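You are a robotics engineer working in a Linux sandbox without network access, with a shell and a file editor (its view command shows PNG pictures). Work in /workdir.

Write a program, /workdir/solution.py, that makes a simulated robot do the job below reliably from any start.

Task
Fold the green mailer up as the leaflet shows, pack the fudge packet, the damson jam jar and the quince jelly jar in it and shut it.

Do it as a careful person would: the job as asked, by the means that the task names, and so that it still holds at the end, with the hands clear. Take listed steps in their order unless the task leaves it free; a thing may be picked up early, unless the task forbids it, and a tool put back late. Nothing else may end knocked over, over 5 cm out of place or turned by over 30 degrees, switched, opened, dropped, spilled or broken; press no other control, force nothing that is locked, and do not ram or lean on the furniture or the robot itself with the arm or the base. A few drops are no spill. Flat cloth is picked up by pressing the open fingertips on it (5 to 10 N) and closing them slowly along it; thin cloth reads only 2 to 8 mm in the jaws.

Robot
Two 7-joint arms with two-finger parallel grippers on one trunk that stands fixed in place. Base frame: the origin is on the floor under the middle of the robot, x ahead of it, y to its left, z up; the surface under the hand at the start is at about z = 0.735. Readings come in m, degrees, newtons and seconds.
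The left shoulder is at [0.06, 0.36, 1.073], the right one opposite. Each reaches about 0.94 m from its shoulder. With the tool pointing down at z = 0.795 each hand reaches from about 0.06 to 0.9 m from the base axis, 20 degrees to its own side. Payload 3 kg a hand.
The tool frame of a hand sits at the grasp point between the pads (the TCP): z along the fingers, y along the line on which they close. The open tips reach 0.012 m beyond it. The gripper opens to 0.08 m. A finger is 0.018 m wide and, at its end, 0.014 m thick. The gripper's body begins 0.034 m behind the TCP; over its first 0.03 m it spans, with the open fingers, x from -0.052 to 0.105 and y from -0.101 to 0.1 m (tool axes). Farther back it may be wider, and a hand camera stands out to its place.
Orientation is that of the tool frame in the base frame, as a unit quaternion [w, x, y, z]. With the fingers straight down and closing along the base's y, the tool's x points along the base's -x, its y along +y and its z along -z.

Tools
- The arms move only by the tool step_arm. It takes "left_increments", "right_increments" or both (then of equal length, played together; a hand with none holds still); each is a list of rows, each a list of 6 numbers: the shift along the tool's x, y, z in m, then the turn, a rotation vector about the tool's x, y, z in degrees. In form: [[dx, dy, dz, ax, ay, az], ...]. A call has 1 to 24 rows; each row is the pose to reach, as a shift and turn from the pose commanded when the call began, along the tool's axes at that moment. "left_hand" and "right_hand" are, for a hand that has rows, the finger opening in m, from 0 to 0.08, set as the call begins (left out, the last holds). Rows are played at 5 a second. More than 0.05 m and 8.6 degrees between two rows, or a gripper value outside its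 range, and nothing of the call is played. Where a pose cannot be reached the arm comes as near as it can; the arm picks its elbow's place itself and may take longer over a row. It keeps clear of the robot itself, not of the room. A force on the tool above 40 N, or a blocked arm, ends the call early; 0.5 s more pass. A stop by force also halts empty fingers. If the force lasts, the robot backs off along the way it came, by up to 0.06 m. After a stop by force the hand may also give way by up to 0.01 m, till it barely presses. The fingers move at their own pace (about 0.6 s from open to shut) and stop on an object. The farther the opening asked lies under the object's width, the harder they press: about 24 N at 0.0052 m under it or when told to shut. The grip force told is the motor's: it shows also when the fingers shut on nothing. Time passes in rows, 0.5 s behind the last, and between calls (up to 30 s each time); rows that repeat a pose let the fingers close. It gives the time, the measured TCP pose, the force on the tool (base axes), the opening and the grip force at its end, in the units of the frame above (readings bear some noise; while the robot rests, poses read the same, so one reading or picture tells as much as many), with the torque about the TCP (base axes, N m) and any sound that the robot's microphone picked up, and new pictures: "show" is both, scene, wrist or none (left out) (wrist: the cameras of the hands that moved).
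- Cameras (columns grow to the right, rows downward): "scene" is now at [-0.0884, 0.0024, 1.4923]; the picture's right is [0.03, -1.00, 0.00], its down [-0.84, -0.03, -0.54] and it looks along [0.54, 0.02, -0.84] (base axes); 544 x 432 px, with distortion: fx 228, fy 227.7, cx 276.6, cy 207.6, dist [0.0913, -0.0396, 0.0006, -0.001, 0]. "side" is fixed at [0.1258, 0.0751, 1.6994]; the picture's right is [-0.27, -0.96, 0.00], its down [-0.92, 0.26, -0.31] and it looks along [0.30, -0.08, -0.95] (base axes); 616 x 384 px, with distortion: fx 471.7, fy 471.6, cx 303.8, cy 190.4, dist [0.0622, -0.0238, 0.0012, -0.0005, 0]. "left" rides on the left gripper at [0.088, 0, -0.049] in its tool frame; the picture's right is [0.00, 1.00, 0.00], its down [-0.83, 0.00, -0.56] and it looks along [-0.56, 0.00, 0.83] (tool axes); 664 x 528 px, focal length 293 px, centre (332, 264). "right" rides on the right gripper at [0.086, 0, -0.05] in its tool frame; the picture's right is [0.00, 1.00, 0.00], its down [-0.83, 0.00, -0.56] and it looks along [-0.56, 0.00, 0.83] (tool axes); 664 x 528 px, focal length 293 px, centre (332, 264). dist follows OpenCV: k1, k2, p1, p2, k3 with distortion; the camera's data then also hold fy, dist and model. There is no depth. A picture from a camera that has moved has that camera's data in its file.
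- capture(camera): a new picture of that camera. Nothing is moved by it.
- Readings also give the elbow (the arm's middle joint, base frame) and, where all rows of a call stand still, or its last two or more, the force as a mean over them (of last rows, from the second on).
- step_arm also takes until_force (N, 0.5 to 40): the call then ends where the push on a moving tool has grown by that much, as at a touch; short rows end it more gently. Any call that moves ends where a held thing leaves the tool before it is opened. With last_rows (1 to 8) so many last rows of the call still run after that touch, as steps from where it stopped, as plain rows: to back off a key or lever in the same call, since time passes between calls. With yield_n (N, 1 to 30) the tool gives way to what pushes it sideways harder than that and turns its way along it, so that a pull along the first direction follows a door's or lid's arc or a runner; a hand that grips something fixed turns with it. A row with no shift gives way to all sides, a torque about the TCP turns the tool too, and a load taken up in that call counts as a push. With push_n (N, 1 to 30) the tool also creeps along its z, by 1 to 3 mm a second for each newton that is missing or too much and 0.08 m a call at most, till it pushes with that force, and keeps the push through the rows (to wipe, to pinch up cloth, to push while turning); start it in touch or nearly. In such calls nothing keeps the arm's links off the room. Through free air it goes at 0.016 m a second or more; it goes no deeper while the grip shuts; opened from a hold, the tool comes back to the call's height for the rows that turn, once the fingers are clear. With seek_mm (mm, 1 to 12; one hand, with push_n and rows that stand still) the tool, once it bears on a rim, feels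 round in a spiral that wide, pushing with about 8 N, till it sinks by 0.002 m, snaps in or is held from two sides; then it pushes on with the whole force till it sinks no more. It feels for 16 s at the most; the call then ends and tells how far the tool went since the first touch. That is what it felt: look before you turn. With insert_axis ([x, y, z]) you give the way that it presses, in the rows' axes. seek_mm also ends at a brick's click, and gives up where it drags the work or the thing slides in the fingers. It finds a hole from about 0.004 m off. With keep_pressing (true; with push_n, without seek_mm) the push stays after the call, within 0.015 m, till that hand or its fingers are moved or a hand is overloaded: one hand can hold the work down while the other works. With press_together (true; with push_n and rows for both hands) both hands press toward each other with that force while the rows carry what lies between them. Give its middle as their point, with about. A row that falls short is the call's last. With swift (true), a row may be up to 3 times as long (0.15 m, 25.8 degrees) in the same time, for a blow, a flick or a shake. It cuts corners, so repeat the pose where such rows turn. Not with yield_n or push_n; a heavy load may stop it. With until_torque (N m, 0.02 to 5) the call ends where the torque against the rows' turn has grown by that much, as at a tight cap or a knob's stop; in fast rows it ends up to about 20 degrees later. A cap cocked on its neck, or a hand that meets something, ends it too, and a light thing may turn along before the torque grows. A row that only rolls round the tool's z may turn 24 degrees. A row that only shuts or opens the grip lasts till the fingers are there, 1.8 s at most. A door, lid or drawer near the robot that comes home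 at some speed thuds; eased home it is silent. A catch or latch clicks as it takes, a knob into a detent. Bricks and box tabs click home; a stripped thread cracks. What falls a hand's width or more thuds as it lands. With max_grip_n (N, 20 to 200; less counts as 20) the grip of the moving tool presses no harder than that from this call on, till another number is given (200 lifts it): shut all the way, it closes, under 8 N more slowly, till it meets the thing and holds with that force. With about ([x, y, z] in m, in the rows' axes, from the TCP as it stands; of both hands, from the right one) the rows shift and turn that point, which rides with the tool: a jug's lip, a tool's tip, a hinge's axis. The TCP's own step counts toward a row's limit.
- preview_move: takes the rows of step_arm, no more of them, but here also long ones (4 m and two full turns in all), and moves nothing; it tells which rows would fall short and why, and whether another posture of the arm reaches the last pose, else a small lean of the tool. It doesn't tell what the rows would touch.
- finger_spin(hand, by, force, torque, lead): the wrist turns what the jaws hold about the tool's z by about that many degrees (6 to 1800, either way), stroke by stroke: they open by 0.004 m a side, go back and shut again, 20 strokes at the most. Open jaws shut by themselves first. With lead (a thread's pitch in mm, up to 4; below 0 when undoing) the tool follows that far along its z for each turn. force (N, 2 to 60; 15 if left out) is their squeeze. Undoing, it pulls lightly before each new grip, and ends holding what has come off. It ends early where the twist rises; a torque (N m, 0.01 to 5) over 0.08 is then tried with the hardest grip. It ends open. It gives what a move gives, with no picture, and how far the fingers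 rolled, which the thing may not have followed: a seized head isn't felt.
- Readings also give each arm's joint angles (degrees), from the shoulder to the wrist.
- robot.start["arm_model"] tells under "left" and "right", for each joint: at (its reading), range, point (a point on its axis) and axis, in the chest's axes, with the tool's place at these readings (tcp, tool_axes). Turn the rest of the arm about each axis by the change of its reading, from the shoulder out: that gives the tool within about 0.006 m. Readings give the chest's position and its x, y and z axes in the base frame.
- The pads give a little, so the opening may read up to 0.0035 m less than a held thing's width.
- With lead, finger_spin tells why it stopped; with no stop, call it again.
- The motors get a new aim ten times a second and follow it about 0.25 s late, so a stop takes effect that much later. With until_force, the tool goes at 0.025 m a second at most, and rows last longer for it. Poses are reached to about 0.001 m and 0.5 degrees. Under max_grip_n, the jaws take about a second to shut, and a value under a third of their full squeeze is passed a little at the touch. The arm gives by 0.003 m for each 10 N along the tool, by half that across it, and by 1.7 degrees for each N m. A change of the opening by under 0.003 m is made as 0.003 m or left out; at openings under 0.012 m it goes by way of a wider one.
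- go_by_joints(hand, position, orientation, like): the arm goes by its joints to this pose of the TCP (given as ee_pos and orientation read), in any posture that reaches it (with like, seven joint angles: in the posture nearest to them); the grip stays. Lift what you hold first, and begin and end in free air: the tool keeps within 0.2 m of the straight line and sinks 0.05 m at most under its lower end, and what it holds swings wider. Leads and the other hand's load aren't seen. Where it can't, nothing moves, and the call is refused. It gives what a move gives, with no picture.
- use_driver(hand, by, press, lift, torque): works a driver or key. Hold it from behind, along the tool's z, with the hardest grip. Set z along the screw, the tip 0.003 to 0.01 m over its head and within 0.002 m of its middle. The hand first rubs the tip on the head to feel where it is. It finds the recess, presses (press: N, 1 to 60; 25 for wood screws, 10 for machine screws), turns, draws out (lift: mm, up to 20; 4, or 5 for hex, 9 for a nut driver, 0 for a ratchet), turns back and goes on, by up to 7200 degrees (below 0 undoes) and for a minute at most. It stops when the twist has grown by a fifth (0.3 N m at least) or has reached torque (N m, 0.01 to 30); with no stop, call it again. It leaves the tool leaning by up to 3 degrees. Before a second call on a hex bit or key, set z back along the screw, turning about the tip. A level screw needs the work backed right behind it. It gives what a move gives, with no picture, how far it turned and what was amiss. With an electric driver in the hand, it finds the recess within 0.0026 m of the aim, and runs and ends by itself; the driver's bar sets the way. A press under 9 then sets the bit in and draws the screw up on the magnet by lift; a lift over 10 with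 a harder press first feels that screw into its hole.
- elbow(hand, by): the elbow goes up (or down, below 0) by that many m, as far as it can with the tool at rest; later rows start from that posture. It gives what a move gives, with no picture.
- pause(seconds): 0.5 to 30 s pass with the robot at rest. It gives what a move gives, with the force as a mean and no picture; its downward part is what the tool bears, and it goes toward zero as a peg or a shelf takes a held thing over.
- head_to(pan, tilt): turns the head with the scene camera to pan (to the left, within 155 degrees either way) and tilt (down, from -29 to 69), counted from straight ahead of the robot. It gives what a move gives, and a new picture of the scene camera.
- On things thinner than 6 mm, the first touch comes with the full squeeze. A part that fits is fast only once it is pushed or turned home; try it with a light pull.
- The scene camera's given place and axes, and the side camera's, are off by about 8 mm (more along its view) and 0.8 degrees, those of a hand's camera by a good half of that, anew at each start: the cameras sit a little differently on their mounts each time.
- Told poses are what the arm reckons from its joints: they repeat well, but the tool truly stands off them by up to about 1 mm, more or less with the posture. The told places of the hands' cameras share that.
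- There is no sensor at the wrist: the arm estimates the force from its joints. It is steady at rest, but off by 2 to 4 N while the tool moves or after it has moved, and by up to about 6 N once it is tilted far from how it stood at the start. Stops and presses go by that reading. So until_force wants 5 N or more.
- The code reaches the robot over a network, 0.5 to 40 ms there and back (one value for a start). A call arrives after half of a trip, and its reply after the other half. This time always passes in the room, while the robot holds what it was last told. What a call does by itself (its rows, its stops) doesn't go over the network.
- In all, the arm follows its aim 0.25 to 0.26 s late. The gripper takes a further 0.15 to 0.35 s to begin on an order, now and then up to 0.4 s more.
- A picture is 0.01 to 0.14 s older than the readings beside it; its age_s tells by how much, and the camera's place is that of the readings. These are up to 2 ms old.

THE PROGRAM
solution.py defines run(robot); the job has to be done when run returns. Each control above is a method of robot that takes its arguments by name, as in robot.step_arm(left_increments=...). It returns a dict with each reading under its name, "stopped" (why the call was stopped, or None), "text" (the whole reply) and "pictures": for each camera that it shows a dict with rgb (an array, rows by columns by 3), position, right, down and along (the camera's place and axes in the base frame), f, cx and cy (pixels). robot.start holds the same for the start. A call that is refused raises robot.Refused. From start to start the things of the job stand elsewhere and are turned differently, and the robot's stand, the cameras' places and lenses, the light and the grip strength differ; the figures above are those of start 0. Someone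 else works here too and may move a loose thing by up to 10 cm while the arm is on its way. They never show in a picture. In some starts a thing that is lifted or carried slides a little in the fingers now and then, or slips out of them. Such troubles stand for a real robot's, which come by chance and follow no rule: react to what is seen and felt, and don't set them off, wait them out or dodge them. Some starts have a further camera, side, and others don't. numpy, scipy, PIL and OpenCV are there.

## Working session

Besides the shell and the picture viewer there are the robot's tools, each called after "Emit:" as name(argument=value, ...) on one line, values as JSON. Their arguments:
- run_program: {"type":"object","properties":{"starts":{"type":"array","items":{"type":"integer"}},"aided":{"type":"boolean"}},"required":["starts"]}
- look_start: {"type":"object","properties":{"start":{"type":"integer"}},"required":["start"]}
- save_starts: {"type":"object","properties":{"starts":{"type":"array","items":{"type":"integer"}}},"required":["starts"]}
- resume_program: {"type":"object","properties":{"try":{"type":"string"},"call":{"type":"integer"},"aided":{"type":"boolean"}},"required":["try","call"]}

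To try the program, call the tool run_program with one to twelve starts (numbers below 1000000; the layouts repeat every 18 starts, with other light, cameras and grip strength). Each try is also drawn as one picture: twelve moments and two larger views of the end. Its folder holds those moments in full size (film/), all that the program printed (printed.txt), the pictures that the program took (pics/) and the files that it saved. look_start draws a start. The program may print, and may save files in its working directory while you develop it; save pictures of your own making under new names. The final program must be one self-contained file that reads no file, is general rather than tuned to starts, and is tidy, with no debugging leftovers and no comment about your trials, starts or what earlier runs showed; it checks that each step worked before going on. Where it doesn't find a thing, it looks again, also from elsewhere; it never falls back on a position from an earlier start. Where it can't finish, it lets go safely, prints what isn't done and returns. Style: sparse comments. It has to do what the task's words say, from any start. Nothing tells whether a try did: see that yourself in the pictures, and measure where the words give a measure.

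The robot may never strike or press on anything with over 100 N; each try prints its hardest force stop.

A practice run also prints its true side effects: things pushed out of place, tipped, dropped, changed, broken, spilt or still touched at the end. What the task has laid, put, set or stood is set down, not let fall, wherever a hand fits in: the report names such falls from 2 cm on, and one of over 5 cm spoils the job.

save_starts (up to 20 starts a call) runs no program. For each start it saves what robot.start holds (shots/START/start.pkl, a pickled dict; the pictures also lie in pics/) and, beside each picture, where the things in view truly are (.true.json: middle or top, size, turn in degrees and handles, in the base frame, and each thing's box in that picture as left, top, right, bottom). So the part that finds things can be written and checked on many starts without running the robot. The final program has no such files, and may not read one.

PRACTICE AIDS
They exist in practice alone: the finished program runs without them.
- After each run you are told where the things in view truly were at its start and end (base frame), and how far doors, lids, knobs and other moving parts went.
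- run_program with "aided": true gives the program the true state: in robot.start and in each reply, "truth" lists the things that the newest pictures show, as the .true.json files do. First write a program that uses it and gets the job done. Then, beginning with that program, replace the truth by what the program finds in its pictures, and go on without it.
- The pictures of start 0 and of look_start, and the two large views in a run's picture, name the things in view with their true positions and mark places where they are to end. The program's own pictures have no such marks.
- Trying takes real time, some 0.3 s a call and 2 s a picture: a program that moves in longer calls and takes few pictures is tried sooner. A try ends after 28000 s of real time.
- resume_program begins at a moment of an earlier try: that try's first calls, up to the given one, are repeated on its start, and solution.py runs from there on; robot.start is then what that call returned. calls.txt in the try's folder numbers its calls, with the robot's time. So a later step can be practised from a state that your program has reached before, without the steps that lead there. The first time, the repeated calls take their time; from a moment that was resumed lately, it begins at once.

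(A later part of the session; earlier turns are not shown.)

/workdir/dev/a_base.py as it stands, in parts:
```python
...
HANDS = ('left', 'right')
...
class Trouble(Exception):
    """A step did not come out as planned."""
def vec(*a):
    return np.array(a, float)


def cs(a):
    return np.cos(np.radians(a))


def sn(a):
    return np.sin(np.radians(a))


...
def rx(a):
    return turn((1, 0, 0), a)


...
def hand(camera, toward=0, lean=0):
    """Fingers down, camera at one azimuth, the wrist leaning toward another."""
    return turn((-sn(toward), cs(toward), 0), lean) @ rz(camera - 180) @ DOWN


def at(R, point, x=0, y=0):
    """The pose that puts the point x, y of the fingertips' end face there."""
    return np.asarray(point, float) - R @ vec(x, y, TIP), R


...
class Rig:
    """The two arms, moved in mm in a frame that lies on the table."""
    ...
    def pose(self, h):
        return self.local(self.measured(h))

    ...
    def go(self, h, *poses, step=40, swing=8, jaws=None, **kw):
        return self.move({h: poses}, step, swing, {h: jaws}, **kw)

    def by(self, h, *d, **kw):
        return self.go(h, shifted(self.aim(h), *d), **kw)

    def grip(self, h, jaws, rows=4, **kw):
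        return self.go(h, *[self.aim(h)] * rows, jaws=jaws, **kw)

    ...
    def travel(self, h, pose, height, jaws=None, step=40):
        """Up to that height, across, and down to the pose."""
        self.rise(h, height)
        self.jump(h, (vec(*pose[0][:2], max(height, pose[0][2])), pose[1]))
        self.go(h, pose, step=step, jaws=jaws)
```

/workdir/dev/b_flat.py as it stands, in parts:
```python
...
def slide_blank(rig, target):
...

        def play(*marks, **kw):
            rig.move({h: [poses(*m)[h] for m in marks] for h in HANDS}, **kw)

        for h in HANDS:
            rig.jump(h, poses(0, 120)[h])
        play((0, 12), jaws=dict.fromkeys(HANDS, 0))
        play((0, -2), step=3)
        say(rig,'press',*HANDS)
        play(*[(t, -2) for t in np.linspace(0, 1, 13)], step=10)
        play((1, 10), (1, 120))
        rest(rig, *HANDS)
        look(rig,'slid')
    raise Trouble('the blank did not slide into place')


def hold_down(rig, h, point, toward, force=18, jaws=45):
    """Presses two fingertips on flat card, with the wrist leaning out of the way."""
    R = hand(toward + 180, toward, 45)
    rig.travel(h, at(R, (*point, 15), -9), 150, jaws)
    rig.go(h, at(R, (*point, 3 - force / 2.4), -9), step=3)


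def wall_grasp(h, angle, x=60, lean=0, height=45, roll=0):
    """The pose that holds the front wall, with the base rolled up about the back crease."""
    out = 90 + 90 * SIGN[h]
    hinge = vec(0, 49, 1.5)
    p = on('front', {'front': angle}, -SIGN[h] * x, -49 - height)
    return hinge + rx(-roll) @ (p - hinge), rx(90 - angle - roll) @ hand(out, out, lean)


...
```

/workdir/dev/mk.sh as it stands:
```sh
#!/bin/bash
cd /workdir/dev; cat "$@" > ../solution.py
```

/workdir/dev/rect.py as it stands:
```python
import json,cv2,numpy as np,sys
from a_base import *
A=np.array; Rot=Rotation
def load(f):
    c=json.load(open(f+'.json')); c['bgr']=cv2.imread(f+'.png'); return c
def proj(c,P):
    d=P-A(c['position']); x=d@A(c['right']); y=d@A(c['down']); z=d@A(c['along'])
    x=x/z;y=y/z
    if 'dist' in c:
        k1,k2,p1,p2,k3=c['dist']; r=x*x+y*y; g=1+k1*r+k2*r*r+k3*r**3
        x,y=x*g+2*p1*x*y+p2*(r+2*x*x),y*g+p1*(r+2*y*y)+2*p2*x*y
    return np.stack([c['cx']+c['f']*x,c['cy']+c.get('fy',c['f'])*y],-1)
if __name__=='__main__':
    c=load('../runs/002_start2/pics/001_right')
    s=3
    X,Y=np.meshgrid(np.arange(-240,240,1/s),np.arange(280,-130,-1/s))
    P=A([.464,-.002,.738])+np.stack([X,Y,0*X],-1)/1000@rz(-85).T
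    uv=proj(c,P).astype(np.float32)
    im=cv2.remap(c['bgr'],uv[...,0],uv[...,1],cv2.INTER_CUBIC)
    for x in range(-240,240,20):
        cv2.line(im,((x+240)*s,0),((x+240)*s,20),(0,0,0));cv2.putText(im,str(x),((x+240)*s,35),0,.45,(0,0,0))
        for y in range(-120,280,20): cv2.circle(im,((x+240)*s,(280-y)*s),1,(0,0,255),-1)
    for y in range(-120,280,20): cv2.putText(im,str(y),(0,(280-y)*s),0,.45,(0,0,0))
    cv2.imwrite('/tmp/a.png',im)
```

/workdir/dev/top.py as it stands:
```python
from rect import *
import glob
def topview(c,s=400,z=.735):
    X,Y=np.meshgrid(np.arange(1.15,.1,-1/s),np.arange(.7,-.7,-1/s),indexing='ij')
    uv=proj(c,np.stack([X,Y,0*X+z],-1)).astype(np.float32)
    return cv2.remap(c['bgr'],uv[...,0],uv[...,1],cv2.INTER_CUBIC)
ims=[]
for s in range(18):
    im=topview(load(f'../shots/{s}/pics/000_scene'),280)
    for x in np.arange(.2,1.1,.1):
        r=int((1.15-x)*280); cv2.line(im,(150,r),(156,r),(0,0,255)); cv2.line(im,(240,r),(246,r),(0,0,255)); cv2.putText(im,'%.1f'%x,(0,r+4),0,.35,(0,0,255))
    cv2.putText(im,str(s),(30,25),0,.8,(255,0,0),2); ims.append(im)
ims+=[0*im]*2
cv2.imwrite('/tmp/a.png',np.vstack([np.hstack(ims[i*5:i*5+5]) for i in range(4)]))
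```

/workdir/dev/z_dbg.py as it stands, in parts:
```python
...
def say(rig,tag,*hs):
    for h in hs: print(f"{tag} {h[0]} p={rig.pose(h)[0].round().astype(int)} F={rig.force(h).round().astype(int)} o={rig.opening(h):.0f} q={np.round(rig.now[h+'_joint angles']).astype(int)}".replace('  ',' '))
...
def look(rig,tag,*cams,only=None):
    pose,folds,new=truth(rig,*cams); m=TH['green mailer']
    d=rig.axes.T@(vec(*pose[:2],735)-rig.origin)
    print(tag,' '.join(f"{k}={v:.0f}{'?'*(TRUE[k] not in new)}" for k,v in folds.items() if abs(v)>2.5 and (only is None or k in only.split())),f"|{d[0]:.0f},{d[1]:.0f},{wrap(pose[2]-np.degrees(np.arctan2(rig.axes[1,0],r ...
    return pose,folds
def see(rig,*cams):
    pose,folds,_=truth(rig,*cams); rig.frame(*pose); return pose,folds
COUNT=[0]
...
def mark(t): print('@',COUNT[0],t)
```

Emit:
resume_program(try="048_start4", call=73, aided=true)

```text
start 4: the program ran to its end; ended at 115 s after 73 calls; force stops 0; side effects: treat fudge broken; picture: runs/050_start4/film.png
truly, at the start (base frame, m): green mailer middle [0.458, 0.042, 0.736], turned 40.0 degrees; fudge packet middle [0.344, -0.242, 0.744], turned 117.0 degrees; green mailer inside top [0.455, 0.046, 0.738], turned 40.0 degrees; damson jam jar middle [0.414, 0.286, 0.755], turned -87.0 degrees; quince jelly jar middle [0.563, 0.285, 0.755], turned -8.0 degrees; green mailer left front ear middle [0.424, -0.088, 0.736], turned to -0.0 degrees (shut 90.0, open 0.0); green mailer left outer wall middle [0.363, -0.036, 0.736], turned to -0.0 degrees (shut 90.0, open 0.0); green mailer left wall top middle [0.336, -0.058, 0.736], turned to -0.0 degrees (shut 90.0, open 0.0); green mailer left inner wall middle [0.31, -0.079, 0.736], turned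 to -0.0 degrees (shut 90.0, open 0.0); green mailer front wall middle [0.509, -0.019, 0.736], turned to 0.0 degrees (shut 90.0, open 0.0); green mailer right inner wall middle [0.605, 0.164, 0.736], turned to -0.0 degrees (shut 90.0, open 0.0); green mailer left back ear middle [0.324, 0.034, 0.736], turned to 0.0 degrees (shut 90.0, open 0.0); green mailer right wall top middle [0.579, 0.143, 0.736], turned to -0.0 degrees (shut 90.0, open 0.0); green mailer right lid wing middle [0.435, 0.23, 0.736], turned to 0.0 degrees (shut 90.0, open 0.0); green mailer right back ear middle [0.491, 0.173, 0.736], turned to 0.0 degrees (shut 90.0, open 0.0); green mailer back wall middle [0.406, 0.105, 0.736], turned to -0.0 degrees (shut 90.0, open 0.0)
truly, at the end (base frame, m): green mailer middle [0.32, 0.099, 0.737], turned -88.0 degrees; fudge packet middle [0.42, -0.44, 0.744], turned -180.0 degrees; green mailer inside top [0.324, 0.099, 0.738], turned -88.0 degrees; damson jam jar middle [0.381, 0.47, 0.755], turned -87.0 degrees; quince jelly jar middle [0.5, 0.47, 0.755], turned -8.0 degrees; green mailer right inner wall middle [0.327, -0.092, 0.737], turned to 0.0 degrees (shut 90.0, open 0.0); green mailer right wall top middle [0.326, -0.058, 0.737], turned to 0.2 degrees (shut 90.0, open 0.0); green mailer right front ear middle [0.245, -0.013, 0.737], turned to 0.1 degrees (shut 90.0, open 0.0); green mailer right outer wall middle [0.324, -0.023, 0.737], turned to 0.0 degrees (shut 90.0, open 0.0); green mailer right back ear middle [0.403, -0.007, 0.737], turned to 0.1 degrees (shut 90.0, open 0.0); green mailer front wall middle [0.24, 0.096, 0.737], turned to 0.0 degrees (shut 90.0, open 0.0); green mailer left lid wing middle [0.475, 0.207, 0.737], turned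 to 0.0 degrees (shut 90.0, open 0.0); green mailer left back ear middle [0.395, 0.211, 0.737], turned to 0.0 degrees (shut 90.0, open 0.0); green mailer back wall middle [0.4, 0.102, 0.736], turned to 0.0 degrees (shut 90.0, open 0.0); green mailer right lid wing middle [0.483, 0.003, 0.737], turned to 0.1 degrees (shut 90.0, open 0.0); green mailer left inner wall middle [0.312, 0.29, 0.737], turned to -0.1 degrees (shut 90.0, open 0.0)
truly, parts that move: green mailer left front ear turns from 90 (shut) to 0 (open) degrees: -0 at the start, -0 to 0.1 on the way, 0.1 at the end; green mailer left outer wall turns from 90 (shut) to 0 (open) degrees: -0 at the start, -0 to -0 on the way, 0 at the end; green mailer left wall top turns from 90 (shut) to 0 (open) degrees: -0 at the start, -0 to -0 on the way, 0 at the end; green mailer left inner wall turns from 90 (shut) to 0 (open) degrees: -0 at the start, -0.1 to -0 on the way, -0.1 at the end; green mailer front wall turns from 90 (shut) to 0 (open) degrees: 0 at the start, 0 to 0 on the way, 0 at the end; green mailer right inner wall turns from 90 (shut) to 0 (open) degrees: -0 at the start, -0 to -0 on the way, 0 at the end; green mailer left back ear turns from 90 (shut) to 0 (open) degrees: 0 at the start, 0 to 0 on the way, 0 at the end; green mailer right wall top turns from 90 (shut) to 0 (open) degrees: -0 at the start, -0 to 0.2 on the way, 0.2 at the end
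down -50 [(150, 9), (155, 9), (160, 9), (165, 9), (170, 9), (175, 'ok'), (180, 'ok'), (190, 'ok'), (200, 'ok'), (220, 'ok'), (240, 'ok'), (260, 'ok')]
down 100 [(150, 9), (155, 9), (160, 9), (165, 9), (170, 9), (175, 'ok'), (180, 'ok'), (190, 'ok'), (200, 'ok'), (220, 'ok'), (240, 'ok'), (260, 'ok')]
B20 -50 [(150, 12), (155, 12), (160, 12), (165, 12), (170, 12), (175, 2), (180, -10), (190, -26), (200, -26), (220, -26), (240, 'ok'), (260, 'ok')]
B20 100 [(150, 13), (155, 13), (160, 13), (165, 13), (170, 12), (175, 2), (180, -10), (190, -26), (200, -26), (220, -26), (240, 'ok'), (260, 'ok')]
A0 -50 [(150, 9), (155, 9), (160, 9), (165, 9), (170, 9), (175, 9), (180, -14), (190, 'ok'), (200, 'ok'), (220, 'ok'), (240, 'ok'), (260, 'ok')]
A0 100 [(150, 9), (155, 9), (160, 9), (165, 9), (170, 9), (175, 9), (180, -14), (190, 'ok'), (200, 'ok'), (220, 'ok'), (240, 'ok'), (260, 'ok')]
```

```bash
cd /workdir/dev; for r in 045 046; do echo == $r; cut -c1-170 ../runs/${r}_*/printed.txt | head -40; done; cat m3.py | head -60; python3 top.py
```

```text
== 045
hold l p=[-19 27 18] F=[-6 3 26] o=50 q=[ 36 36  4 123 109 32 28]
 y -112 f 0.7 [ 1. -2.  5.]
 y -109 f 4.9 [ 2. -6.  5.]
 y -106 f 11.1 [  2. -12.   6.]
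 y -104.70780440710381 f 12.0 [  2. -13.   6.]
 y -103.72080454277616 f 13.7 [  2. -15.   7.]
  MSG stopped in row 4 (left hand): the force on the tool passed its limit at 40 N (the readings are from after the stop); the commanded pose is now the measured one
  l p=[-17 29 18] F=[-2 -1 2] o=50 q=[ 36 36  4 123 109 32 28]
  r p=[ 26 -117  14] F=[-1 1 1] o=0 q=[ 22 30  0 134 -20 20 -51]
Traceback (most recent call last):
  File "solution.py", line 353, in run
    edge_lift(rig)
    ~~~~~~~~~^^^^^
  File "solution.py", line 346, in edge_lift
    rig.go(h, *[at(rx(-a*co) @ R, (x, -49 - r * cs(a), r * sn(a) - 1), -9) for a in np.arange(a0, a1 + .1, 1.5)[1:]]); a0=a1
    ~~~~~~^^^^^^^^^^^^^^^^^^^^^^^^^^^^^^^^^^^^^^^^^^^^^^^^^^^^^^^^^^^^^^^^^^^^^^^^^^^^^^^^^^^^^^^^^^^^^^^^^^^^^^^^^^^
  File "solution.py", line 181, in go
    return self.move({h: poses}, step, swing, {h: jaws}, **kw)
           ~~~~~~~~~^^^^^^^^^^^^^^^^^^^^^^^^^^^^^^^^^^^^^^^^^^
  File "solution.py", line 176, in move
    raise Trouble('the arm met something')
<run_path>.Trouble: the arm met something
== 046
hold l p=[-9 17 18] F=[-4 3 19] o=50 q=[ 36 37  4 120 108 32 29]
 y -109 f 4.7 [ 1. -7.  5.] [-4.  3. 19.]
 y -106.4 f 11.8 [  1. -14.   6.] [-4.  3. 19.]
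F [0. 1. 0.] [-4.  5. 20.] slip 26.6 front 1.7 back 0.0 tilt 0
ramp  |0,3,0.4 
ramp r p=[ 10 -106  34] F=[1 0 2] o=0 q=[-11 30 30 142  2  9 -80]
90  |1,2,0.4 
90 r p=[ 9 -63 55] F=[0 0 2] o=0 q=[ -6 27 31 140  3 11 -75]
rel  |1,2,0.4 
rel after 30s  |1,2,0.4 
30s later  |1,2,0.4 
115  |1,2,0.4 
115 r p=[ 11 -46 53] F=[ 2 -6 4] o=0 q=[ -5 29 31 139  2 11 -73]
rel  |1,2,0.4 
rel after 30s  |1,2,0.4 
30s later  |1,2,0.4 
@ 67 end
def edge_lift(rig,x=10,want=10.5,over=5,co=.3,top=30):
    h='right'; R=rx(-over)@hand(-90)
    rig.travel(h, at(R, (x, -124, 8), -9), 100, 0)
    rig.go(h, at(R, (x, -119, 1.5), -9), at(R, (x, -116, -.3), -9), step=2)
    f0=rig.force(h)[1]; y=-109
    for _ in range(6):
        rig.go(h, at(R,(x,y,-.3),-9), step=1.5); f=f0-rig.force(h)[1]; print(' y',round(y,1),'f',round(f,1),rig.force(h).round(),rig.force('left').round())
        if f>want-1.5: break
        y+=min(3,(want-f)/2.2)
    r=-49-y
    rig.go(h, *[at(rx(-a*co) @ R, (x, -49 - r * cs(a), r * sn(a) - .3), -9) for a in np.arange(0, top + .1, 3)[1:]])
    p,Q=rig.pose(h); c=p+Q@vec(-9,0,TIP); fo=truth(rig,h)[1]; e=on('front',fo,0,-112,-1.5)
    print('F',rig.force(h).round(),rig.force('left').round(),'slip',round(c[2]-e[2],1),'front',fo['front'],'back',fo['back'],'tilt',TH['green mailer']['tilt'])
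def run(robot):
    rig=Rig(robot); COUNT[0]=34
    see(rig)
    hold_down(rig, 'left', (-10, 15), 90, True, 19); say(rig,'hold','left')
    edge_lift(rig)
    R = hand(-90, -90, 15)
    rig.go('right', at(R, (10, -94, 25), -9), step=2, swing=3)
    look(rig,'ramp','right'); say(rig,'ramp','right')
    def arc(a0,a1,**kw): rig.go('right', *[at(R, on('front', {'front': a}, 10, -94, -1.5), -9) for a in np.linspace(a0,a1,int(abs(a1-a0)/5)+1)],**kw)
    arc(40,90); look(rig,'90','right'); say(rig,'90','right'); arc(90,40); look(rig,'rel','right')
    arc(40,90); rig.call('pause',seconds=30); arc(90,40); look(rig,'rel after 30s','right')
    rig.call('pause',seconds=30); look(rig,'30s later','right')
    arc(40,115); look(rig,'115','right'); say(rig,'115','right'); arc(115,45); look(rig,'rel','right')
    arc(45,115); rig.call('pause',seconds=30); arc(115,45); look(rig,'rel after 30s','right')
    rig.call('pause',seconds=30); look(rig,'30s later','right'); mark('end')
```

View /tmp/a.png

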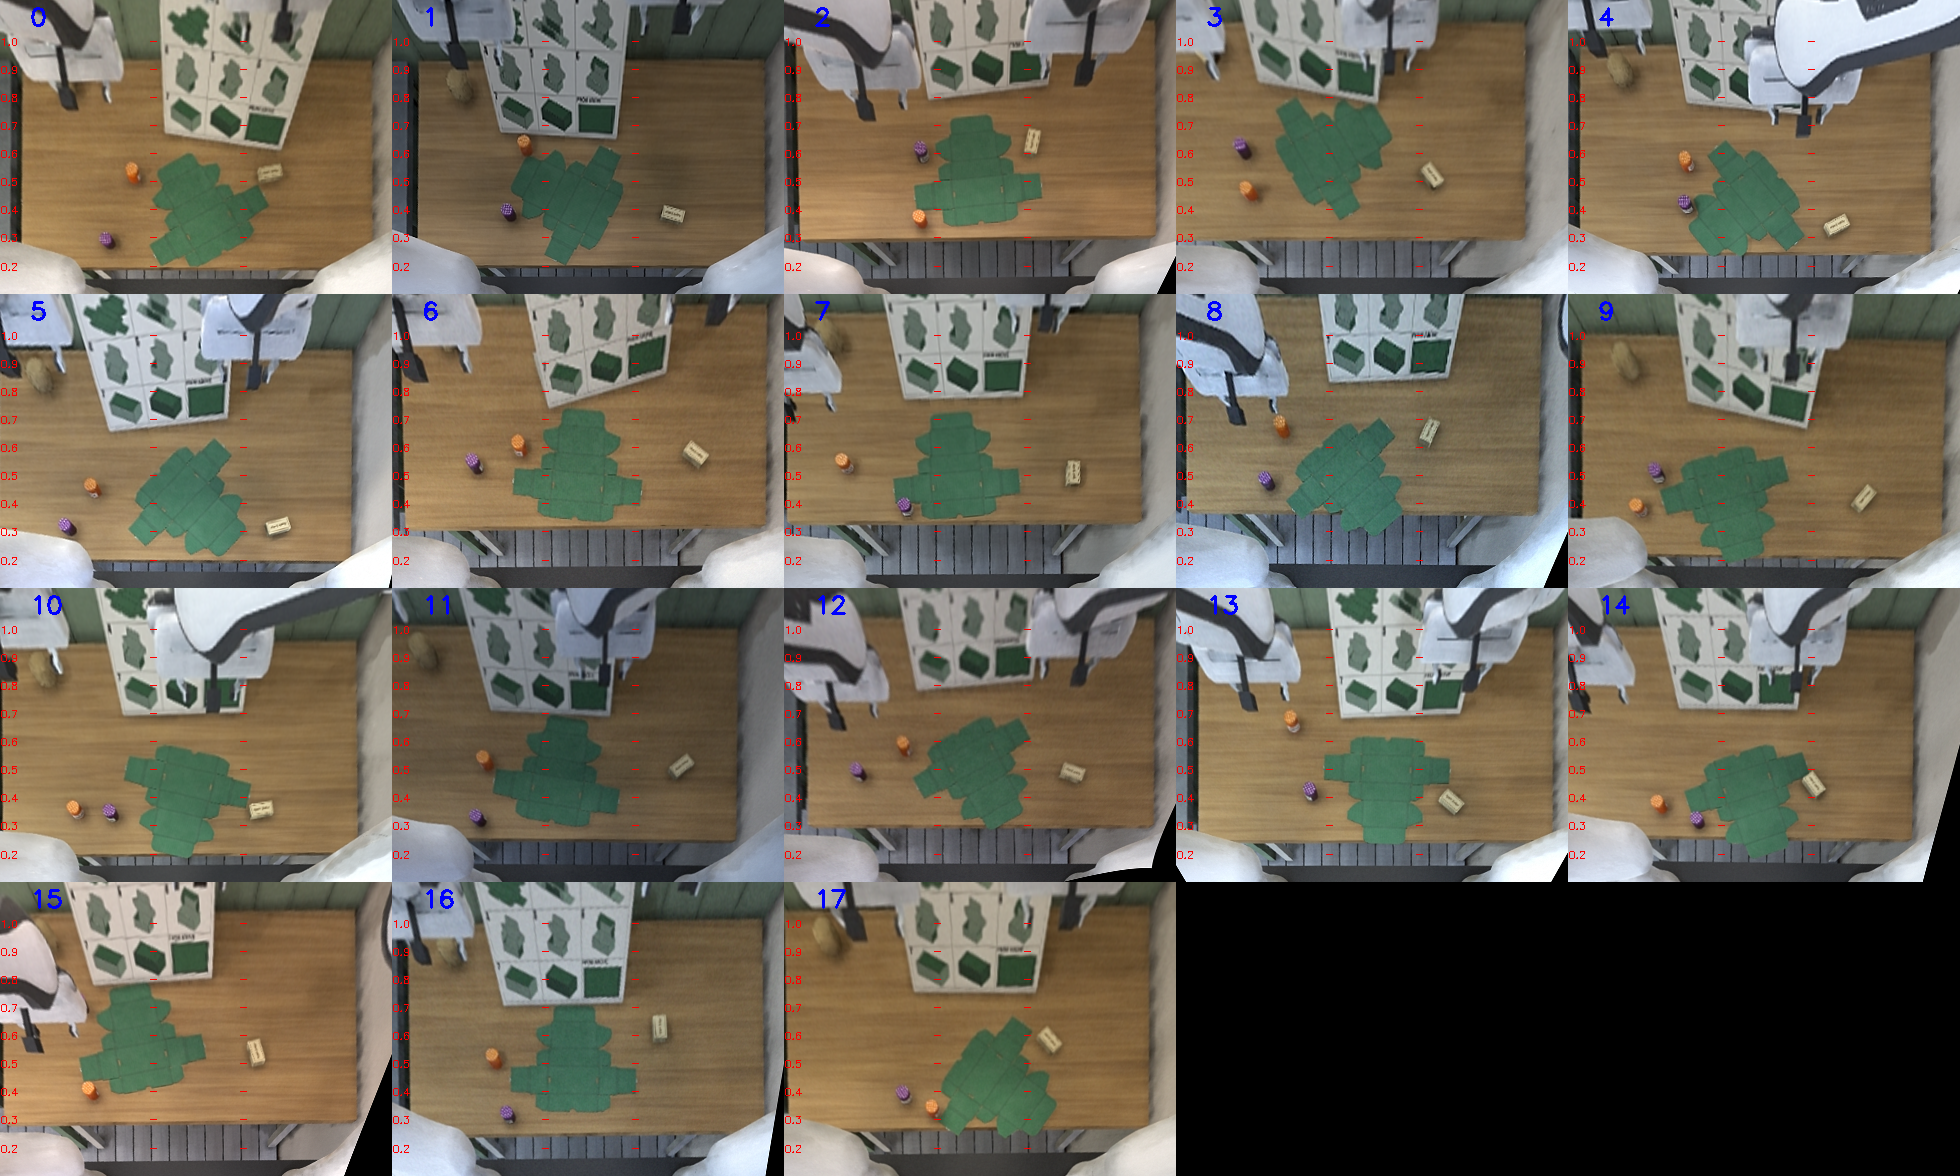

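```bash
cd /workdir/dev; cat e2.py | cut -c1-200 | head -50; echo ....; cat e3.py | cut -c1-200 | head -40; for r in 003 004 005 006; do echo == $r; cut -c1-150 ../runs/${r}_*/printed.txt | head -14; done
```

```text
def arc(b,r0,r1,a0,a1,n,x=0):
    return [(b.w(x,-49-r*np.cos(np.radians(a))-9,1.5+r*np.sin(np.radians(a))+12),None) for r,a in zip(np.linspace(r0,r1,n),np.linspace(a0,a1,n))]
def run(robot):
    b=Bot(robot); b.frame()
    D=rz(90)@DOWN
    b.go(left=[((.45,.20,.98),rz(-90)@DOWN@ry(-55))],right=[((.45,-.05,.95),DOWN)],show='wrist',tag='lookhand',lh=.08,rh=0)
    b.go(left=[((.45,.20,.98),None)],right=[((.45,-.05,.95),rz(90)@DOWN)],show='wrist',tag='lookhand',lh=.08,rh=.08)
    b.go(left=[((.45,.20,.98),None)],right=[((.45,-.05,.95),rz(-90)@DOWN)],show='wrist',tag='lookhand',lh=.08,rh=0)
    b.go(left=[(b.w(-190,0,120),b.o(DOWN)),(b.w(-190,0,18),None)],right=[(b.w(50,-125,100),b.o(D)),(b.w(50,-125,17),None)],lh=0,rh=0,tag='above')
    b.go(left=[(b.w(-190,0,10),None)],ds=.0005,until_force=5,tag='card')
    b.go(left=[b.cmd['left']]*6,push_n=8,keep_pressing=True,tag='hold')
    b.go(right=[(b.w(50,-125,8),None)],ds=.0005,until_force=5,tag='table')
    z=(b.pose('right')[0][2]-.735)*1000
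    b.go(right=[(b.w(50,-123,z+.5),None)],tag='near')
    b.go(right=[(b.w(50,-120,z+.5),None)],ds=.0005,tag='touch')
    b.go(right=[(b.w(50,-119,z+.5),None)],ds=.0005,tag='touch')
    b.go(right=[(b.w(50,-117,z+5),None)],ds=.0005,tag='lift',show='both'); b.ang()
    b.go(right=[(b.w(50,-113,z+15),None)],ds=.001,tag='lift',show='both'); b.ang()
    b.go(right=[(b.w(50,-105,z+25),None)],ds=.001,tag='lift',show='both'); b.ang()
....
def run(robot):
    b=Bot(robot); b.frame()
    D=rz(90)@DOWN
    b.go(left=[(b.w(0,150,150),b.o(D)),(b.w(0,150,18),None)],right=[(b.w(30,-125,150),b.o(D)),(b.w(30,-125,17),None)],lh=0.08,rh=0)
    b.go(left=[(b.w(0,150,10),None)],ds=.0005,until_force=5)
    b.go(left=[b.cmd['left']]*8,push_n=15,keep_pressing=True,tag='hold')
    b.go(right=[(b.w(30,-125,8),None)],ds=.0005,until_force=5,tag='table')
    b.say('hold',['left'])
    z=(b.pose('right')[0][2]-.735)*1000
    b.go(right=[(b.w(30,-122,z+.3),None)],tag='near')
    for y in (-120,-119,-118,-117,-116): b.go(right=[(b.w(30,y,z+.3),None)],ds=.0005,tag='touch')
    b.say('hold',['left'])
    b.go(right=[(b.w(30,-116,z+2),None)],ds=.0005,tag='lift'); b.look('right')
    b.go(right=[(b.w(30,-116,z+5),None)],ds=.0005,tag='lift'); b.look('right')
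    b.go(right=[(b.w(30,-114,z+15),None)],ds=.001,tag='lift'); b.look('right','side')
    b.say('hold',['left'])
    b.sync('left'); p=b.cmd['left'][0]
    b.go(left=[(p+[0,0,.02],None)],tag='off')
== 003
lookhand t=3.2 left p=[0.4504 0.1992 0.9805] err=[ 0.4 -0.8  0.5] aerr=[-0.  -0.3 -0. ] F=[0.8 0.4 1.9] M=[0.07, 0.14, -0.13] o=0.08 g=0.0 q=[52.8, -1
lookhand t=3.2 right p=[ 0.4493 -0.05    0.9503] err=[-0.7  0.   0.3] aerr=[ 0.   0.  -0.1] F=[0.4 0.2 1.3] M=[0.18, 0.0, 0.08] o=0.0 g=28.1 q=[21.4, 
lookhand t=6.1 left p=[0.4502 0.2    0.9797] err=[ 0.2  0.  -0.3] aerr=[ 0.1 -0.1  0.1] F=[0.5 0.4 2.8] M=[0.14, 0.1, -0.13] o=0.08 g=0.1 q=[52.7, -15
lookhand t=6.1 right p=[ 0.4495 -0.05    0.95  ] err=[-0.5  0.   0. ] aerr=[-0.2  0.1  0.2] F=[-0.2 -0.5  1. ] M=[0.24, 0.04, 0.02] o=0.08 g=0.1 q=[19
lookhand t=13.4 left p=[0.4502 0.2    0.9797] err=[ 0.2  0.  -0.3] aerr=[ 0.1 -0.1  0.1] F=[ 1.4 -0.5  1.8] M=[0.12, 0.15, -0.16] o=0.08 g=0.1 q=[52.7
lookhand t=13.4 right p=[ 0.4498 -0.0505  0.9502] err=[-0.2 -0.5  0.2] aerr=[-0.2 -0.1 -0.3] F=[0.3 1.  1. ] M=[0.05, 0.06, 0.0] o=0.0 g=29.4 q=[124.3
above t=17.1 left p=[0.4473 0.1868 0.7531] err=[-0.1 -0.5  0.1] aerr=[-0.3 -0.   0.2] F=[-1.2  0.7  0.9] M=[-0.06, -0.1, 0.03] o=0.0 g=28.6 q=[41.2, 2
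above t=17.1 right p=[ 0.3435 -0.0625  0.7518] err=[-0.3  0.2 -0.2] aerr=[ 0.  -0.1  0. ] F=[1.3 1.1 0.1] M=[-0.04, 0.07, 0.03] o=0.0 g=29.8 q=[102.8,
STOP stopped in row 7 (left hand): the force on the tool changed by as much as was asked; the commanded pose now lies on the row's line, as far along 
card t=19.1 left p=[0.4472 0.1866 0.7507] err=[0. 0. 0.] aerr=[0. 0. 0.] F=[-0.7  0.1  1.3] M=[0.03, -0.05, 0.02] o=0.0 g=28.0 q=[40.8, 25.2, -10.6, 1
hold t=20.8 left p=[0.4473 0.1866 0.7506] err=[ 0.1  0.  -0.1] aerr=[0. 0. 0.] F=[-3.   1.   9.7] M=[0.07, -0.03, 0.02] o=0.0 g=28.0 q=[40.7, 25.2, -1
STOP stopped in row 14 (right hand): the force on the tool changed by as much as was asked; the commanded pose now lies on the row's line, as far alon
table t=24.2 right p=[ 0.3428 -0.0626  0.7474] err=[0. 0. 0.] aerr=[0. 0. 0.] F=[1.  1.  0.6] M=[0.04, 0.02, 0.07] o=0.0 g=29.6 q=[102.0, 36.1, -42.4,
near t=25.0 right p=[ 0.3463 -0.0621  0.7475] err=[ 0.5  0.4 -0.4] aerr=[0. 0. 0.] F=[0.8 0.8 0.6] M=[0.02, 0.09, 0.08] o=0.0 g=29.4 q=[101.6, 36.3, -
== 004
above t=2.9 l p=[  0.4 149.6  18. ] err=[ 0.4 -0.4  0. ] F=[-0.3  0.   0.7] o=0.08 q=[ 24  46   9 100 -12  34  45]
above t=2.9 r p=[  30.3 -125.6   16.6] err=[ 0.3 -0.6 -0.4] F=[-0.6  0.4 -0.3] o=0.0 q=[ 35  25   8 148 -24   9  62]
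STOP stopped in row 12 (left hand): the force on the tool changed by as much as was asked; the 
card t=5.8 l p=[  0.6 150.4  15.5] err=[0. 0. 0.] F=[ 0.3 -0.8  1.4] o=0.08 q=[ 24  47   9 100 -12  34  45]
press1 t=6.7 l p=[  0.6 150.5  15.4] err=[0.  0.1 0.9] F=[ 0.1 -0.8  3.5] o=0.08 q=[ 24  47   9 100 -12  34  45]
press2 t=7.6 l p=[  0.6 150.5  15.4] err=[0.  0.1 1.9] F=[-0.7 -1.8  5.6] o=0.08 q=[ 24  47   9 100 -12  34  45]
press3 t=8.5 l p=[  0.7 150.5  15.4] err=[0.1 0.1 2.9] F=[-1.4 -2.8  7.7] o=0.08 q=[ 24  47   9 100 -12  34  45]
press4 t=9.5 l p=[  0.7 150.5  15.3] err=[0.1 0.1 3.8] F=[-2.  -3.4  9.8] o=0.08 q=[ 24  47   9 100 -12  34  45]
STOP stopped in row 13 (right hand): the force on the tool changed by as much as was asked; the
table t=12.6 r p=[  30.9 -125.7   12.3] err=[0. 0. 0.] F=[-0.6 -0.   0.8] o=0.0 q=[ 36  25   8 147 -25   8  62]
near t=13.4 r p=[  29.3 -123.1   12.6] err=[-0.7 -0.1 -0.2] F=[-0.9 -0.2  0.5] o=0.0 q=[ 35  26   8 147 -24   9  62]
touch t=14.3 r p=[  29.5 -122.1   12.4] err=[-0.5 -0.1 -0.4] F=[-0.8  0.2  0.1] o=0.0 q=[ 35  26   8 147 -24   9  62]
touch t=15.2 r p=[  29.6 -121.1   12.4] err=[-0.4 -0.1 -0.4] F=[-0.4 -0.3  0. ] o=0.0 q=[ 35  26   8 147 -24   9  62]
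touch t=16.2 r p=[  29.6 -120.    12.1] err=[-0.4 -0.  -0.7] F=[-1.1  0.1 -0.3] o=0.0 q=[ 35  26   8 146 -24   9  61]
== 005
STOP stopped in row 12 (left hand): the force on the tool changed by as much as was asked; the 
press t=6.7 l p=[  0.9 150.8  15.3] err=[0.3 0.4 6.8] F=[-3.  -2.9 13.8] o=0.08 q=[ 24  47   9 100 -12  34  45]
STOP stopped in row 12 (right hand): the force on the tool changed by as much as was asked; the
table t=9.6 r p=[  30.8 -126.2   12.3] err=[0. 0. 0.] F=[-0.6  0.4 -0.2] o=0.0 q=[ 36  25   8 147 -25   8  62]
near t=10.3 r p=[  29.9 -122.    12.4] err=[-0.1  0.  -0.2] F=[-0.5 -0.5  0.4] o=0.0 q=[ 35  26   8 147 -24   9  62]
touch t=11.6 r p=[  29.9 -119.9   12.6] err=[-0.1  0.1  0. ] F=[-0.9 -0.7  0.5] o=0.0 q=[ 35  26   8 146 -24   9  61]
touch t=12.6 r p=[  29.6 -118.9   12.4] err=[-0.4  0.1 -0.2] F=[-1.2 -1.   1.1] o=0.0 q=[ 35  26   8 146 -24   9  61]
touch t=13.5 r p=[  29.8 -117.6   12.6] err=[-0.2  0.4  0. ] F=[-1.1 -1.   1.3] o=0.0 q=[ 35  26   8 146 -24   9  61]
touch t=14.4 r p=[  29.7 -116.8   12.5] err=[-0.3  0.2 -0.1] F=[-1.3 -0.5  1.2] o=0.0 q=[ 34  26   8 146 -24   9  61]
touch t=15.4 r p=[  29.9 -115.8   12.7] err=[-0.1  0.2  0.1] F=[-1.2 -0.5  1.4] o=0.0 q=[ 34  26   8 146 -24   9  61]
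hold t=15.4 l p=[  1.  150.9  15.5] err=[0.3 0.5 7. ] F=[-1.2  0.5  0.7] o=0.08 q=[ 24  47   9 100 -12  34  45]
lift t=16.7 r p=[  29.9 -115.8   13.5] err=[-0.1  0.2 -0.8] F=[-1.1  0.3  1.2] o=0.0 q=[ 34  26   8 146 -24   9  61]
   ANG {} base [[0.469, -0.002, 0.737], -85.0, 0]
lift t=18.5 r p=[  30.1 -115.9   16.8] err=[ 0.1  0.1 -0.5] F=[-1.3  0.3  1.1] o=0.0 q=[ 34  25   9 146 -24  10  60]
== 006
STOP stopped in row 6 (left hand): the force on the tool changed by as much as was asked; the c
hold t=6.9 l p=[  1.1 151.   15.3] err=[ 0.4  0.7 -0.2] F=[-2.5 -2.8 14.7] o=0.08 q=[ 24  47   9 100 -12  34  45]
STOP stopped in row 13 (right hand): the force on the tool changed by as much as was asked; the
table t=9.9 r p=[  30.2 -126.4   12.3] err=[0. 0. 0.] F=[ 0.7 -0.3  3. ] o=0.0 q=[ 36  25   8 147 -24   8  62]
hold t=9.9 l p=[  1.1 151.   15.3] err=[ 0.4  0.7 -0.2] F=[-2.3 -2.7 14.5] o=0.08 q=[ 24  47   9 100 -12  34  45]
near t=10.7 r p=[  29.3 -121.5   12.5] err=[-0.7  0.5 -0.1] F=[-0.3 -0.6  0.7] o=0.0 q=[ 35  26   8 146 -24   9  61]
touch t=12.0 r p=[  29.1 -119.9   13. ] err=[-0.9  0.1  0.4] F=[-0.6 -0.6  0.1] o=0.0 q=[ 35  26   8 146 -24   9  61]
touch t=12.9 r p=[  29.1 -119.6   13. ] err=[-0.9 -0.6  0.4] F=[-0.7 -2.4  0.2] o=0.0 q=[ 35  26   8 146 -24   9  61]
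touch t=13.8 r p=[  29.4 -119.    12.9] err=[-0.6 -1.   0.3] F=[-0.3 -4.7  0.6] o=0.0 q=[ 34  26   9 146 -24   9  61]
touch t=14.8 r p=[  29.8 -117.9   12.8] err=[-0.2 -0.9  0.2] F=[-0.9 -5.4  1.4] o=0.0 q=[ 34  26   9 146 -24  10  60]
touch t=15.7 r p=[  29.8 -117.9   12.8] err=[-0.2 -1.9  0.2] F=[-0.6 -5.3  1.2] o=0.0 q=[ 34  26   9 146 -24  10  60]
hold t=15.7 l p=[  1.2 152.6  15.4] err=[ 0.5  2.3 -0.1] F=[-1.5  0.2 15.2] o=0.08 q=[ 24  47   9  99 -12  34  45]
lift t=17.1 r p=[  30.3 -117.5   13.2] err=[ 0.3 -1.5 -1.1] F=[-0.6 -7.1  0.3] o=0.0 q=[ 34  26   9 146 -24  10  60]
   ANG {} base [[0.467, -0.003, 0.737], -85.0, 0]
```

```bash
cd /workdir/dev; for r in 006 007 008; do echo == $r; cut -c1-110 ../runs/${r}_*/printed.txt | grep -v STOP| sed -n 9,26p; done; cat e4.py | cut -c1-220 | head -30
```

```text
== 006
touch t=15.7 r p=[  29.8 -117.9   12.8] err=[-0.2 -1.9  0.2] F=[-0.6 -5.3  1.2] o=0.0 q=[ 34  26   9 146 -24  
hold t=15.7 l p=[  1.2 152.6  15.4] err=[ 0.5  2.3 -0.1] F=[-1.5  0.2 15.2] o=0.08 q=[ 24  47   9  99 -12  34 
lift t=17.1 r p=[  30.3 -117.5   13.2] err=[ 0.3 -1.5 -1.1] F=[-0.6 -7.1  0.3] o=0.0 q=[ 34  26   9 146 -24  1
   ANG {} base [[0.467, -0.003, 0.737], -85.0, 0]
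lift t=18.8 r p=[  30.2 -117.3   16.8] err=[ 0.2 -1.3 -0.5] F=[ 1.  -5.9  1.3] o=0.0 q=[ 34  25   9 146 -23  1
   ANG {'lid': '0.6', 'back wall': '0.6'} base [[0.467, -0.003, 0.738], -85.0, 1]
lift t=21.6 r p=[  30.4 -116.4   26.3] err=[ 0.4 -2.4 -1. ] F=[ 0.6 -6.9  0.9] o=0.0 q=[ 32  23  11 147 -22  1
   ANG {'lid': '2.0', 'back wall': '2.1'} base [[0.468, -0.003, 0.742], -85.0, 4]
hold t=21.6 l p=[  1.2 153.3  15.3] err=[ 0.5  3.  -0.2] F=[-1.6  0.  16.7] o=0.08 q=[ 24  47   9  99 -12  34 
off t=22.5 l p=[ -0.  150.3  26.6] err=[-1.2 -3.  -8.7] F=[ 0.2 -0.9  0.6] o=0.08 q=[ 24  45   9 100 -11  35  
== 007
push t=27.9 r p=[ 50.5 -74.8  57.1] err=[ 0.5  0.2 -0.4] F=[-1.5 -0.1  0.7] o=0.0 q=[ 24  19  14 145 -17  17  
   ANG {'front wall': '1.3'} base [[0.467, -0.003, 0.736], -84.0, 0]
   ANG {'front wall': '1.3'} base [[0.467, -0.003, 0.736], -84.0, 0]
push t=35.1 r p=[ 50.2 -60.4  57.5] err=[ 0.2 -0.4 -0. ] F=[-0.2  0.7  0.4] o=0.0 q=[ 24  20  14 143 -16  18  
   ANG {'front wall': '1.3'} base [[0.467, -0.003, 0.736], -84.0, 0]
   ANG {'front wall': '1.3'} base [[0.467, -0.003, 0.736], -84.0, 0]
push t=44.0 r p=[ 50.3 -46.   57.1] err=[ 0.3 -1.  -0.4] F=[-0.2 -2.1  1.8] o=0.0 q=[ 24  22  13 141 -16  18  
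   ANG {'front wall': '1.3'} base [[0.467, -0.003, 0.736], -84.0, 0]
   ANG {'front wall': '1.3'} base [[0.467, -0.003, 0.736], -84.0, 0]
push t=54.4 r p=[ 49.8 -34.5  57.2] err=[-0.2 -4.5 -0.3] F=[  3.3 -12.2   2.2] o=0.0 q=[ 24  22  13 140 -17  1
   ANG {'front wall': '1.3'} base [[0.47, -0.003, 0.737], -84.0, 0]
   ANG {'front wall': '1.3'} base [[0.47, -0.003, 0.736], -84.0, 0]
push t=65.9 r p=[ 49.3 -21.9  57.5] err=[-0.7 -6.9 -0. ] F=[  4.1 -21.5   3.7] o=0.0 q=[ 22  23  13 138 -19  1
   ANG {'front wall': '1.3'} base [[0.472, -0.002, 0.737], -83.0, 0]
   ANG {'front wall': '1.3'} base [[0.47, -0.003, 0.736], -83.0, 0]
   ANG {'front wall': '1.3'} base [[0.47, -0.003, 0.736], -84.0, 0]
== 008
   ANG {'front wall': '0.8'} base [[0.465, -0.003, 0.736], -85.0, 0]
   ANG {'front wall': '0.8'} base [[0.465, -0.003, 0.736], -85.0, 0]
push t=42.0 r p=[ 29.8 -75.   47.2] err=[-0.2  0.  -0.3] F=[-1.3  0.5  1.2] o=0.0 q=[ 27  22  14 142 -19  17  
   ANG {'front wall': '0.8'} base [[0.464, -0.003, 0.737], -85.0, 0]
   ANG {'front wall': '0.8'} base [[0.464, -0.003, 0.737], -85.0, 0]
push t=46.0 r p=[ 29.9 -59.9  46.7] err=[-0.1  0.1 -0.8] F=[-0.6 -0.4  1.4] o=0.0 q=[ 26  24  14 140 -18  18  
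   ANG {'front wall': '0.8'} base [[0.464, -0.003, 0.737], -85.0, 0]
   ANG {'front wall': '0.8'} base [[0.464, -0.003, 0.737], -85.0, 0]
push t=50.9 r p=[ 29.6 -45.1  47.1] err=[-0.4 -0.1 -0.4] F=[-0.8 -0.1  0.6] o=0.0 q=[ 26  25  14 138 -18  19  
   ANG {'front wall': '0.8'} base [[0.464, -0.003, 0.737], -85.0, 0]
   ANG {'front wall': '0.8'} base [[0.464, -0.003, 0.737], -85.0, 0]
push t=56.8 r p=[ 30.4 -30.3  47.4] err=[ 0.4 -0.3 -0.1] F=[-0.5  0.1  1.3] o=0.0 q=[ 25  26  13 136 -17  20  
   ANG {'front wall': '0.8'} base [[0.464, -0.003, 0.737], -85.0, 0]
   ANG {'front wall': '0.8'} base [[0.464, -0.003, 0.737], -85.0, 0]
push t=64.0 r p=[ 29.7 -15.1  46.6] err=[-0.3 -0.1 -0.9] F=[-0.8 -0.3  1.1] o=0.0 q=[ 23  27  14 133 -18  21  
   ANG {'front wall': '0.8'} base [[0.464, -0.003, 0.737], -85.0, 0]
   ANG {'front wall': '0.8'} base [[0.464, -0.003, 0.737], -85.0, 0]
   ANG {'front wall': '0.8'} base [[0.464, -0.003, 0.737], -85.0, 0]
def run(robot):
    b=Bot(robot); b.frame()
    D=rz(-90)@DOWN
    b.go(left=[(b.w(30,70,150),b.o(rx(-20)@D))],right=[(b.w(-30,-125,150),b.o(D)),(b.w(-30,-125,17),None)],lh=0.05,rh=0)
    b.hold('left',0,68,None,.05,25,z=5); b.say('hold',['left'])
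    b.go(right=[(b.w(-30,-125,8),None)],ds=.0005,until_force=5,tag='table')
    z=b.loc('right')[2]
    b.go(right=[(b.w(-30,-116,z+.3),None)],ds=.0007,tag='touch')
    P=lambda a,r=156:(b.w(-30,49-9-r*cs(a),z+.3+161*sn(a)),None)
    for a0,a1 in((0,2),(2,4),(4,6),(6,9),(9,12),(12,16),(16,20),(20,30)):
        b.go(right=[P(a) for a in np.linspace(a0,a1,9)[1:]]+[P(a1)]*2); print(a1,(1000*(b.pose('right')[0]-b.cmd['right'][0])).round(1),end=' ');brief(b,'left','front wall','back wall')
    b.go(right=[P(30,185)],ds=.003);brief(b,'left','front wall','back wall')
    b.note(robot.pause(seconds=10));brief(b,'left','front wall','back wall')
```

```bash
cd /workdir/dev; python3 - <<'E'
s=open('b_flat.py').read()
s=s[:s.index("def wall_grasp")]
s=s.replace("        say(rig,'press',*HANDS)\n","")
s+='''def feel(rig, h, *d, force=5, step=.6):
    """Moves by at most that much, until the hand touches something."""
    return rig.by(h, *d, step=step, until_force=force) is not None


def pry_edge(rig, x):
    """One pad bears on the front edge, rolls it up off the table and slides under it."""
    def pad(lean, y, z, depth=0):
        return at(hand(180, -90, lean), (x, y + z * z / 380 + depth * sn(lean), z - depth * cs(lean)), y=-40)

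    rig.travel('right', pad(3, -122, 5), 100, 80)
    if not feel(rig, 'right', 0, 0, -9):
        raise Trouble('the table was not felt')
    floor = rig.pose('right')[0][2] - pad(3, 0, 0)[0][2]
    rig.go('right', pad(3, -119, floor + .3))
    if not feel(rig, 'right', 0, 14, 0):
        raise Trouble('the front edge was not felt')
    y = rig.pose('right')[0][1] - pad(3, 0, floor)[0][1]
    print('floor',floor,'edge',y)
    rig.go('right', pad(3, y + 2.5, floor + .3), step=1); say(rig,'push',*HANDS)
    for l, z in ((10, 3), (20, 7), (30, 13), (40, 22), (50, 35)):
        rig.go('right', pad(l, y + 2.5, floor + z), swing=2); say(rig,f'l{l}','right'); look(rig,'   ','right')
    rig.go('right', pad(53, y, 50, 10), pad(55, y, 72, 28), step=5); say(rig,'in','right'); look(rig,'   ','right','scene')
    rig.grip('right', 0); say(rig,'grip','right'); look(rig,'   ','right','scene')


def wall_pose(x, base, wall, height=47, camera=180):
    """The pose that holds the front wall at one slope while the base is rolled up to another."""
    p = vec(x, 49 - 98 * cs(base) - height * cs(wall), 1.5 + 98 * sn(base) + height * sn(wall))
    return p, rx(90 - wall) @ hand(camera)
'''
open('b_flat.py','w').write(s)
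E
cat > m4.py <<'E'
def run(robot):
    rig=Rig(robot); COUNT[0]=34
    see(rig)
    hold_down(rig,'left',(30,185),90,15); say(rig,'hold','left'); mark('held')
    pry_edge(rig,-40); mark('pried')
    for b,w in((50,50),(70,68),(90,85)):
        rig.go('right',wall_pose(-40,b,w,52),step=10,swing=4); say(rig,f'b{b}',*HANDS); look(rig,'   ','right','scene')
    mark('up')
E
./mk.sh a_base.py z_dbg.py b_flat.py m4.py
```

```text
(no output)
```

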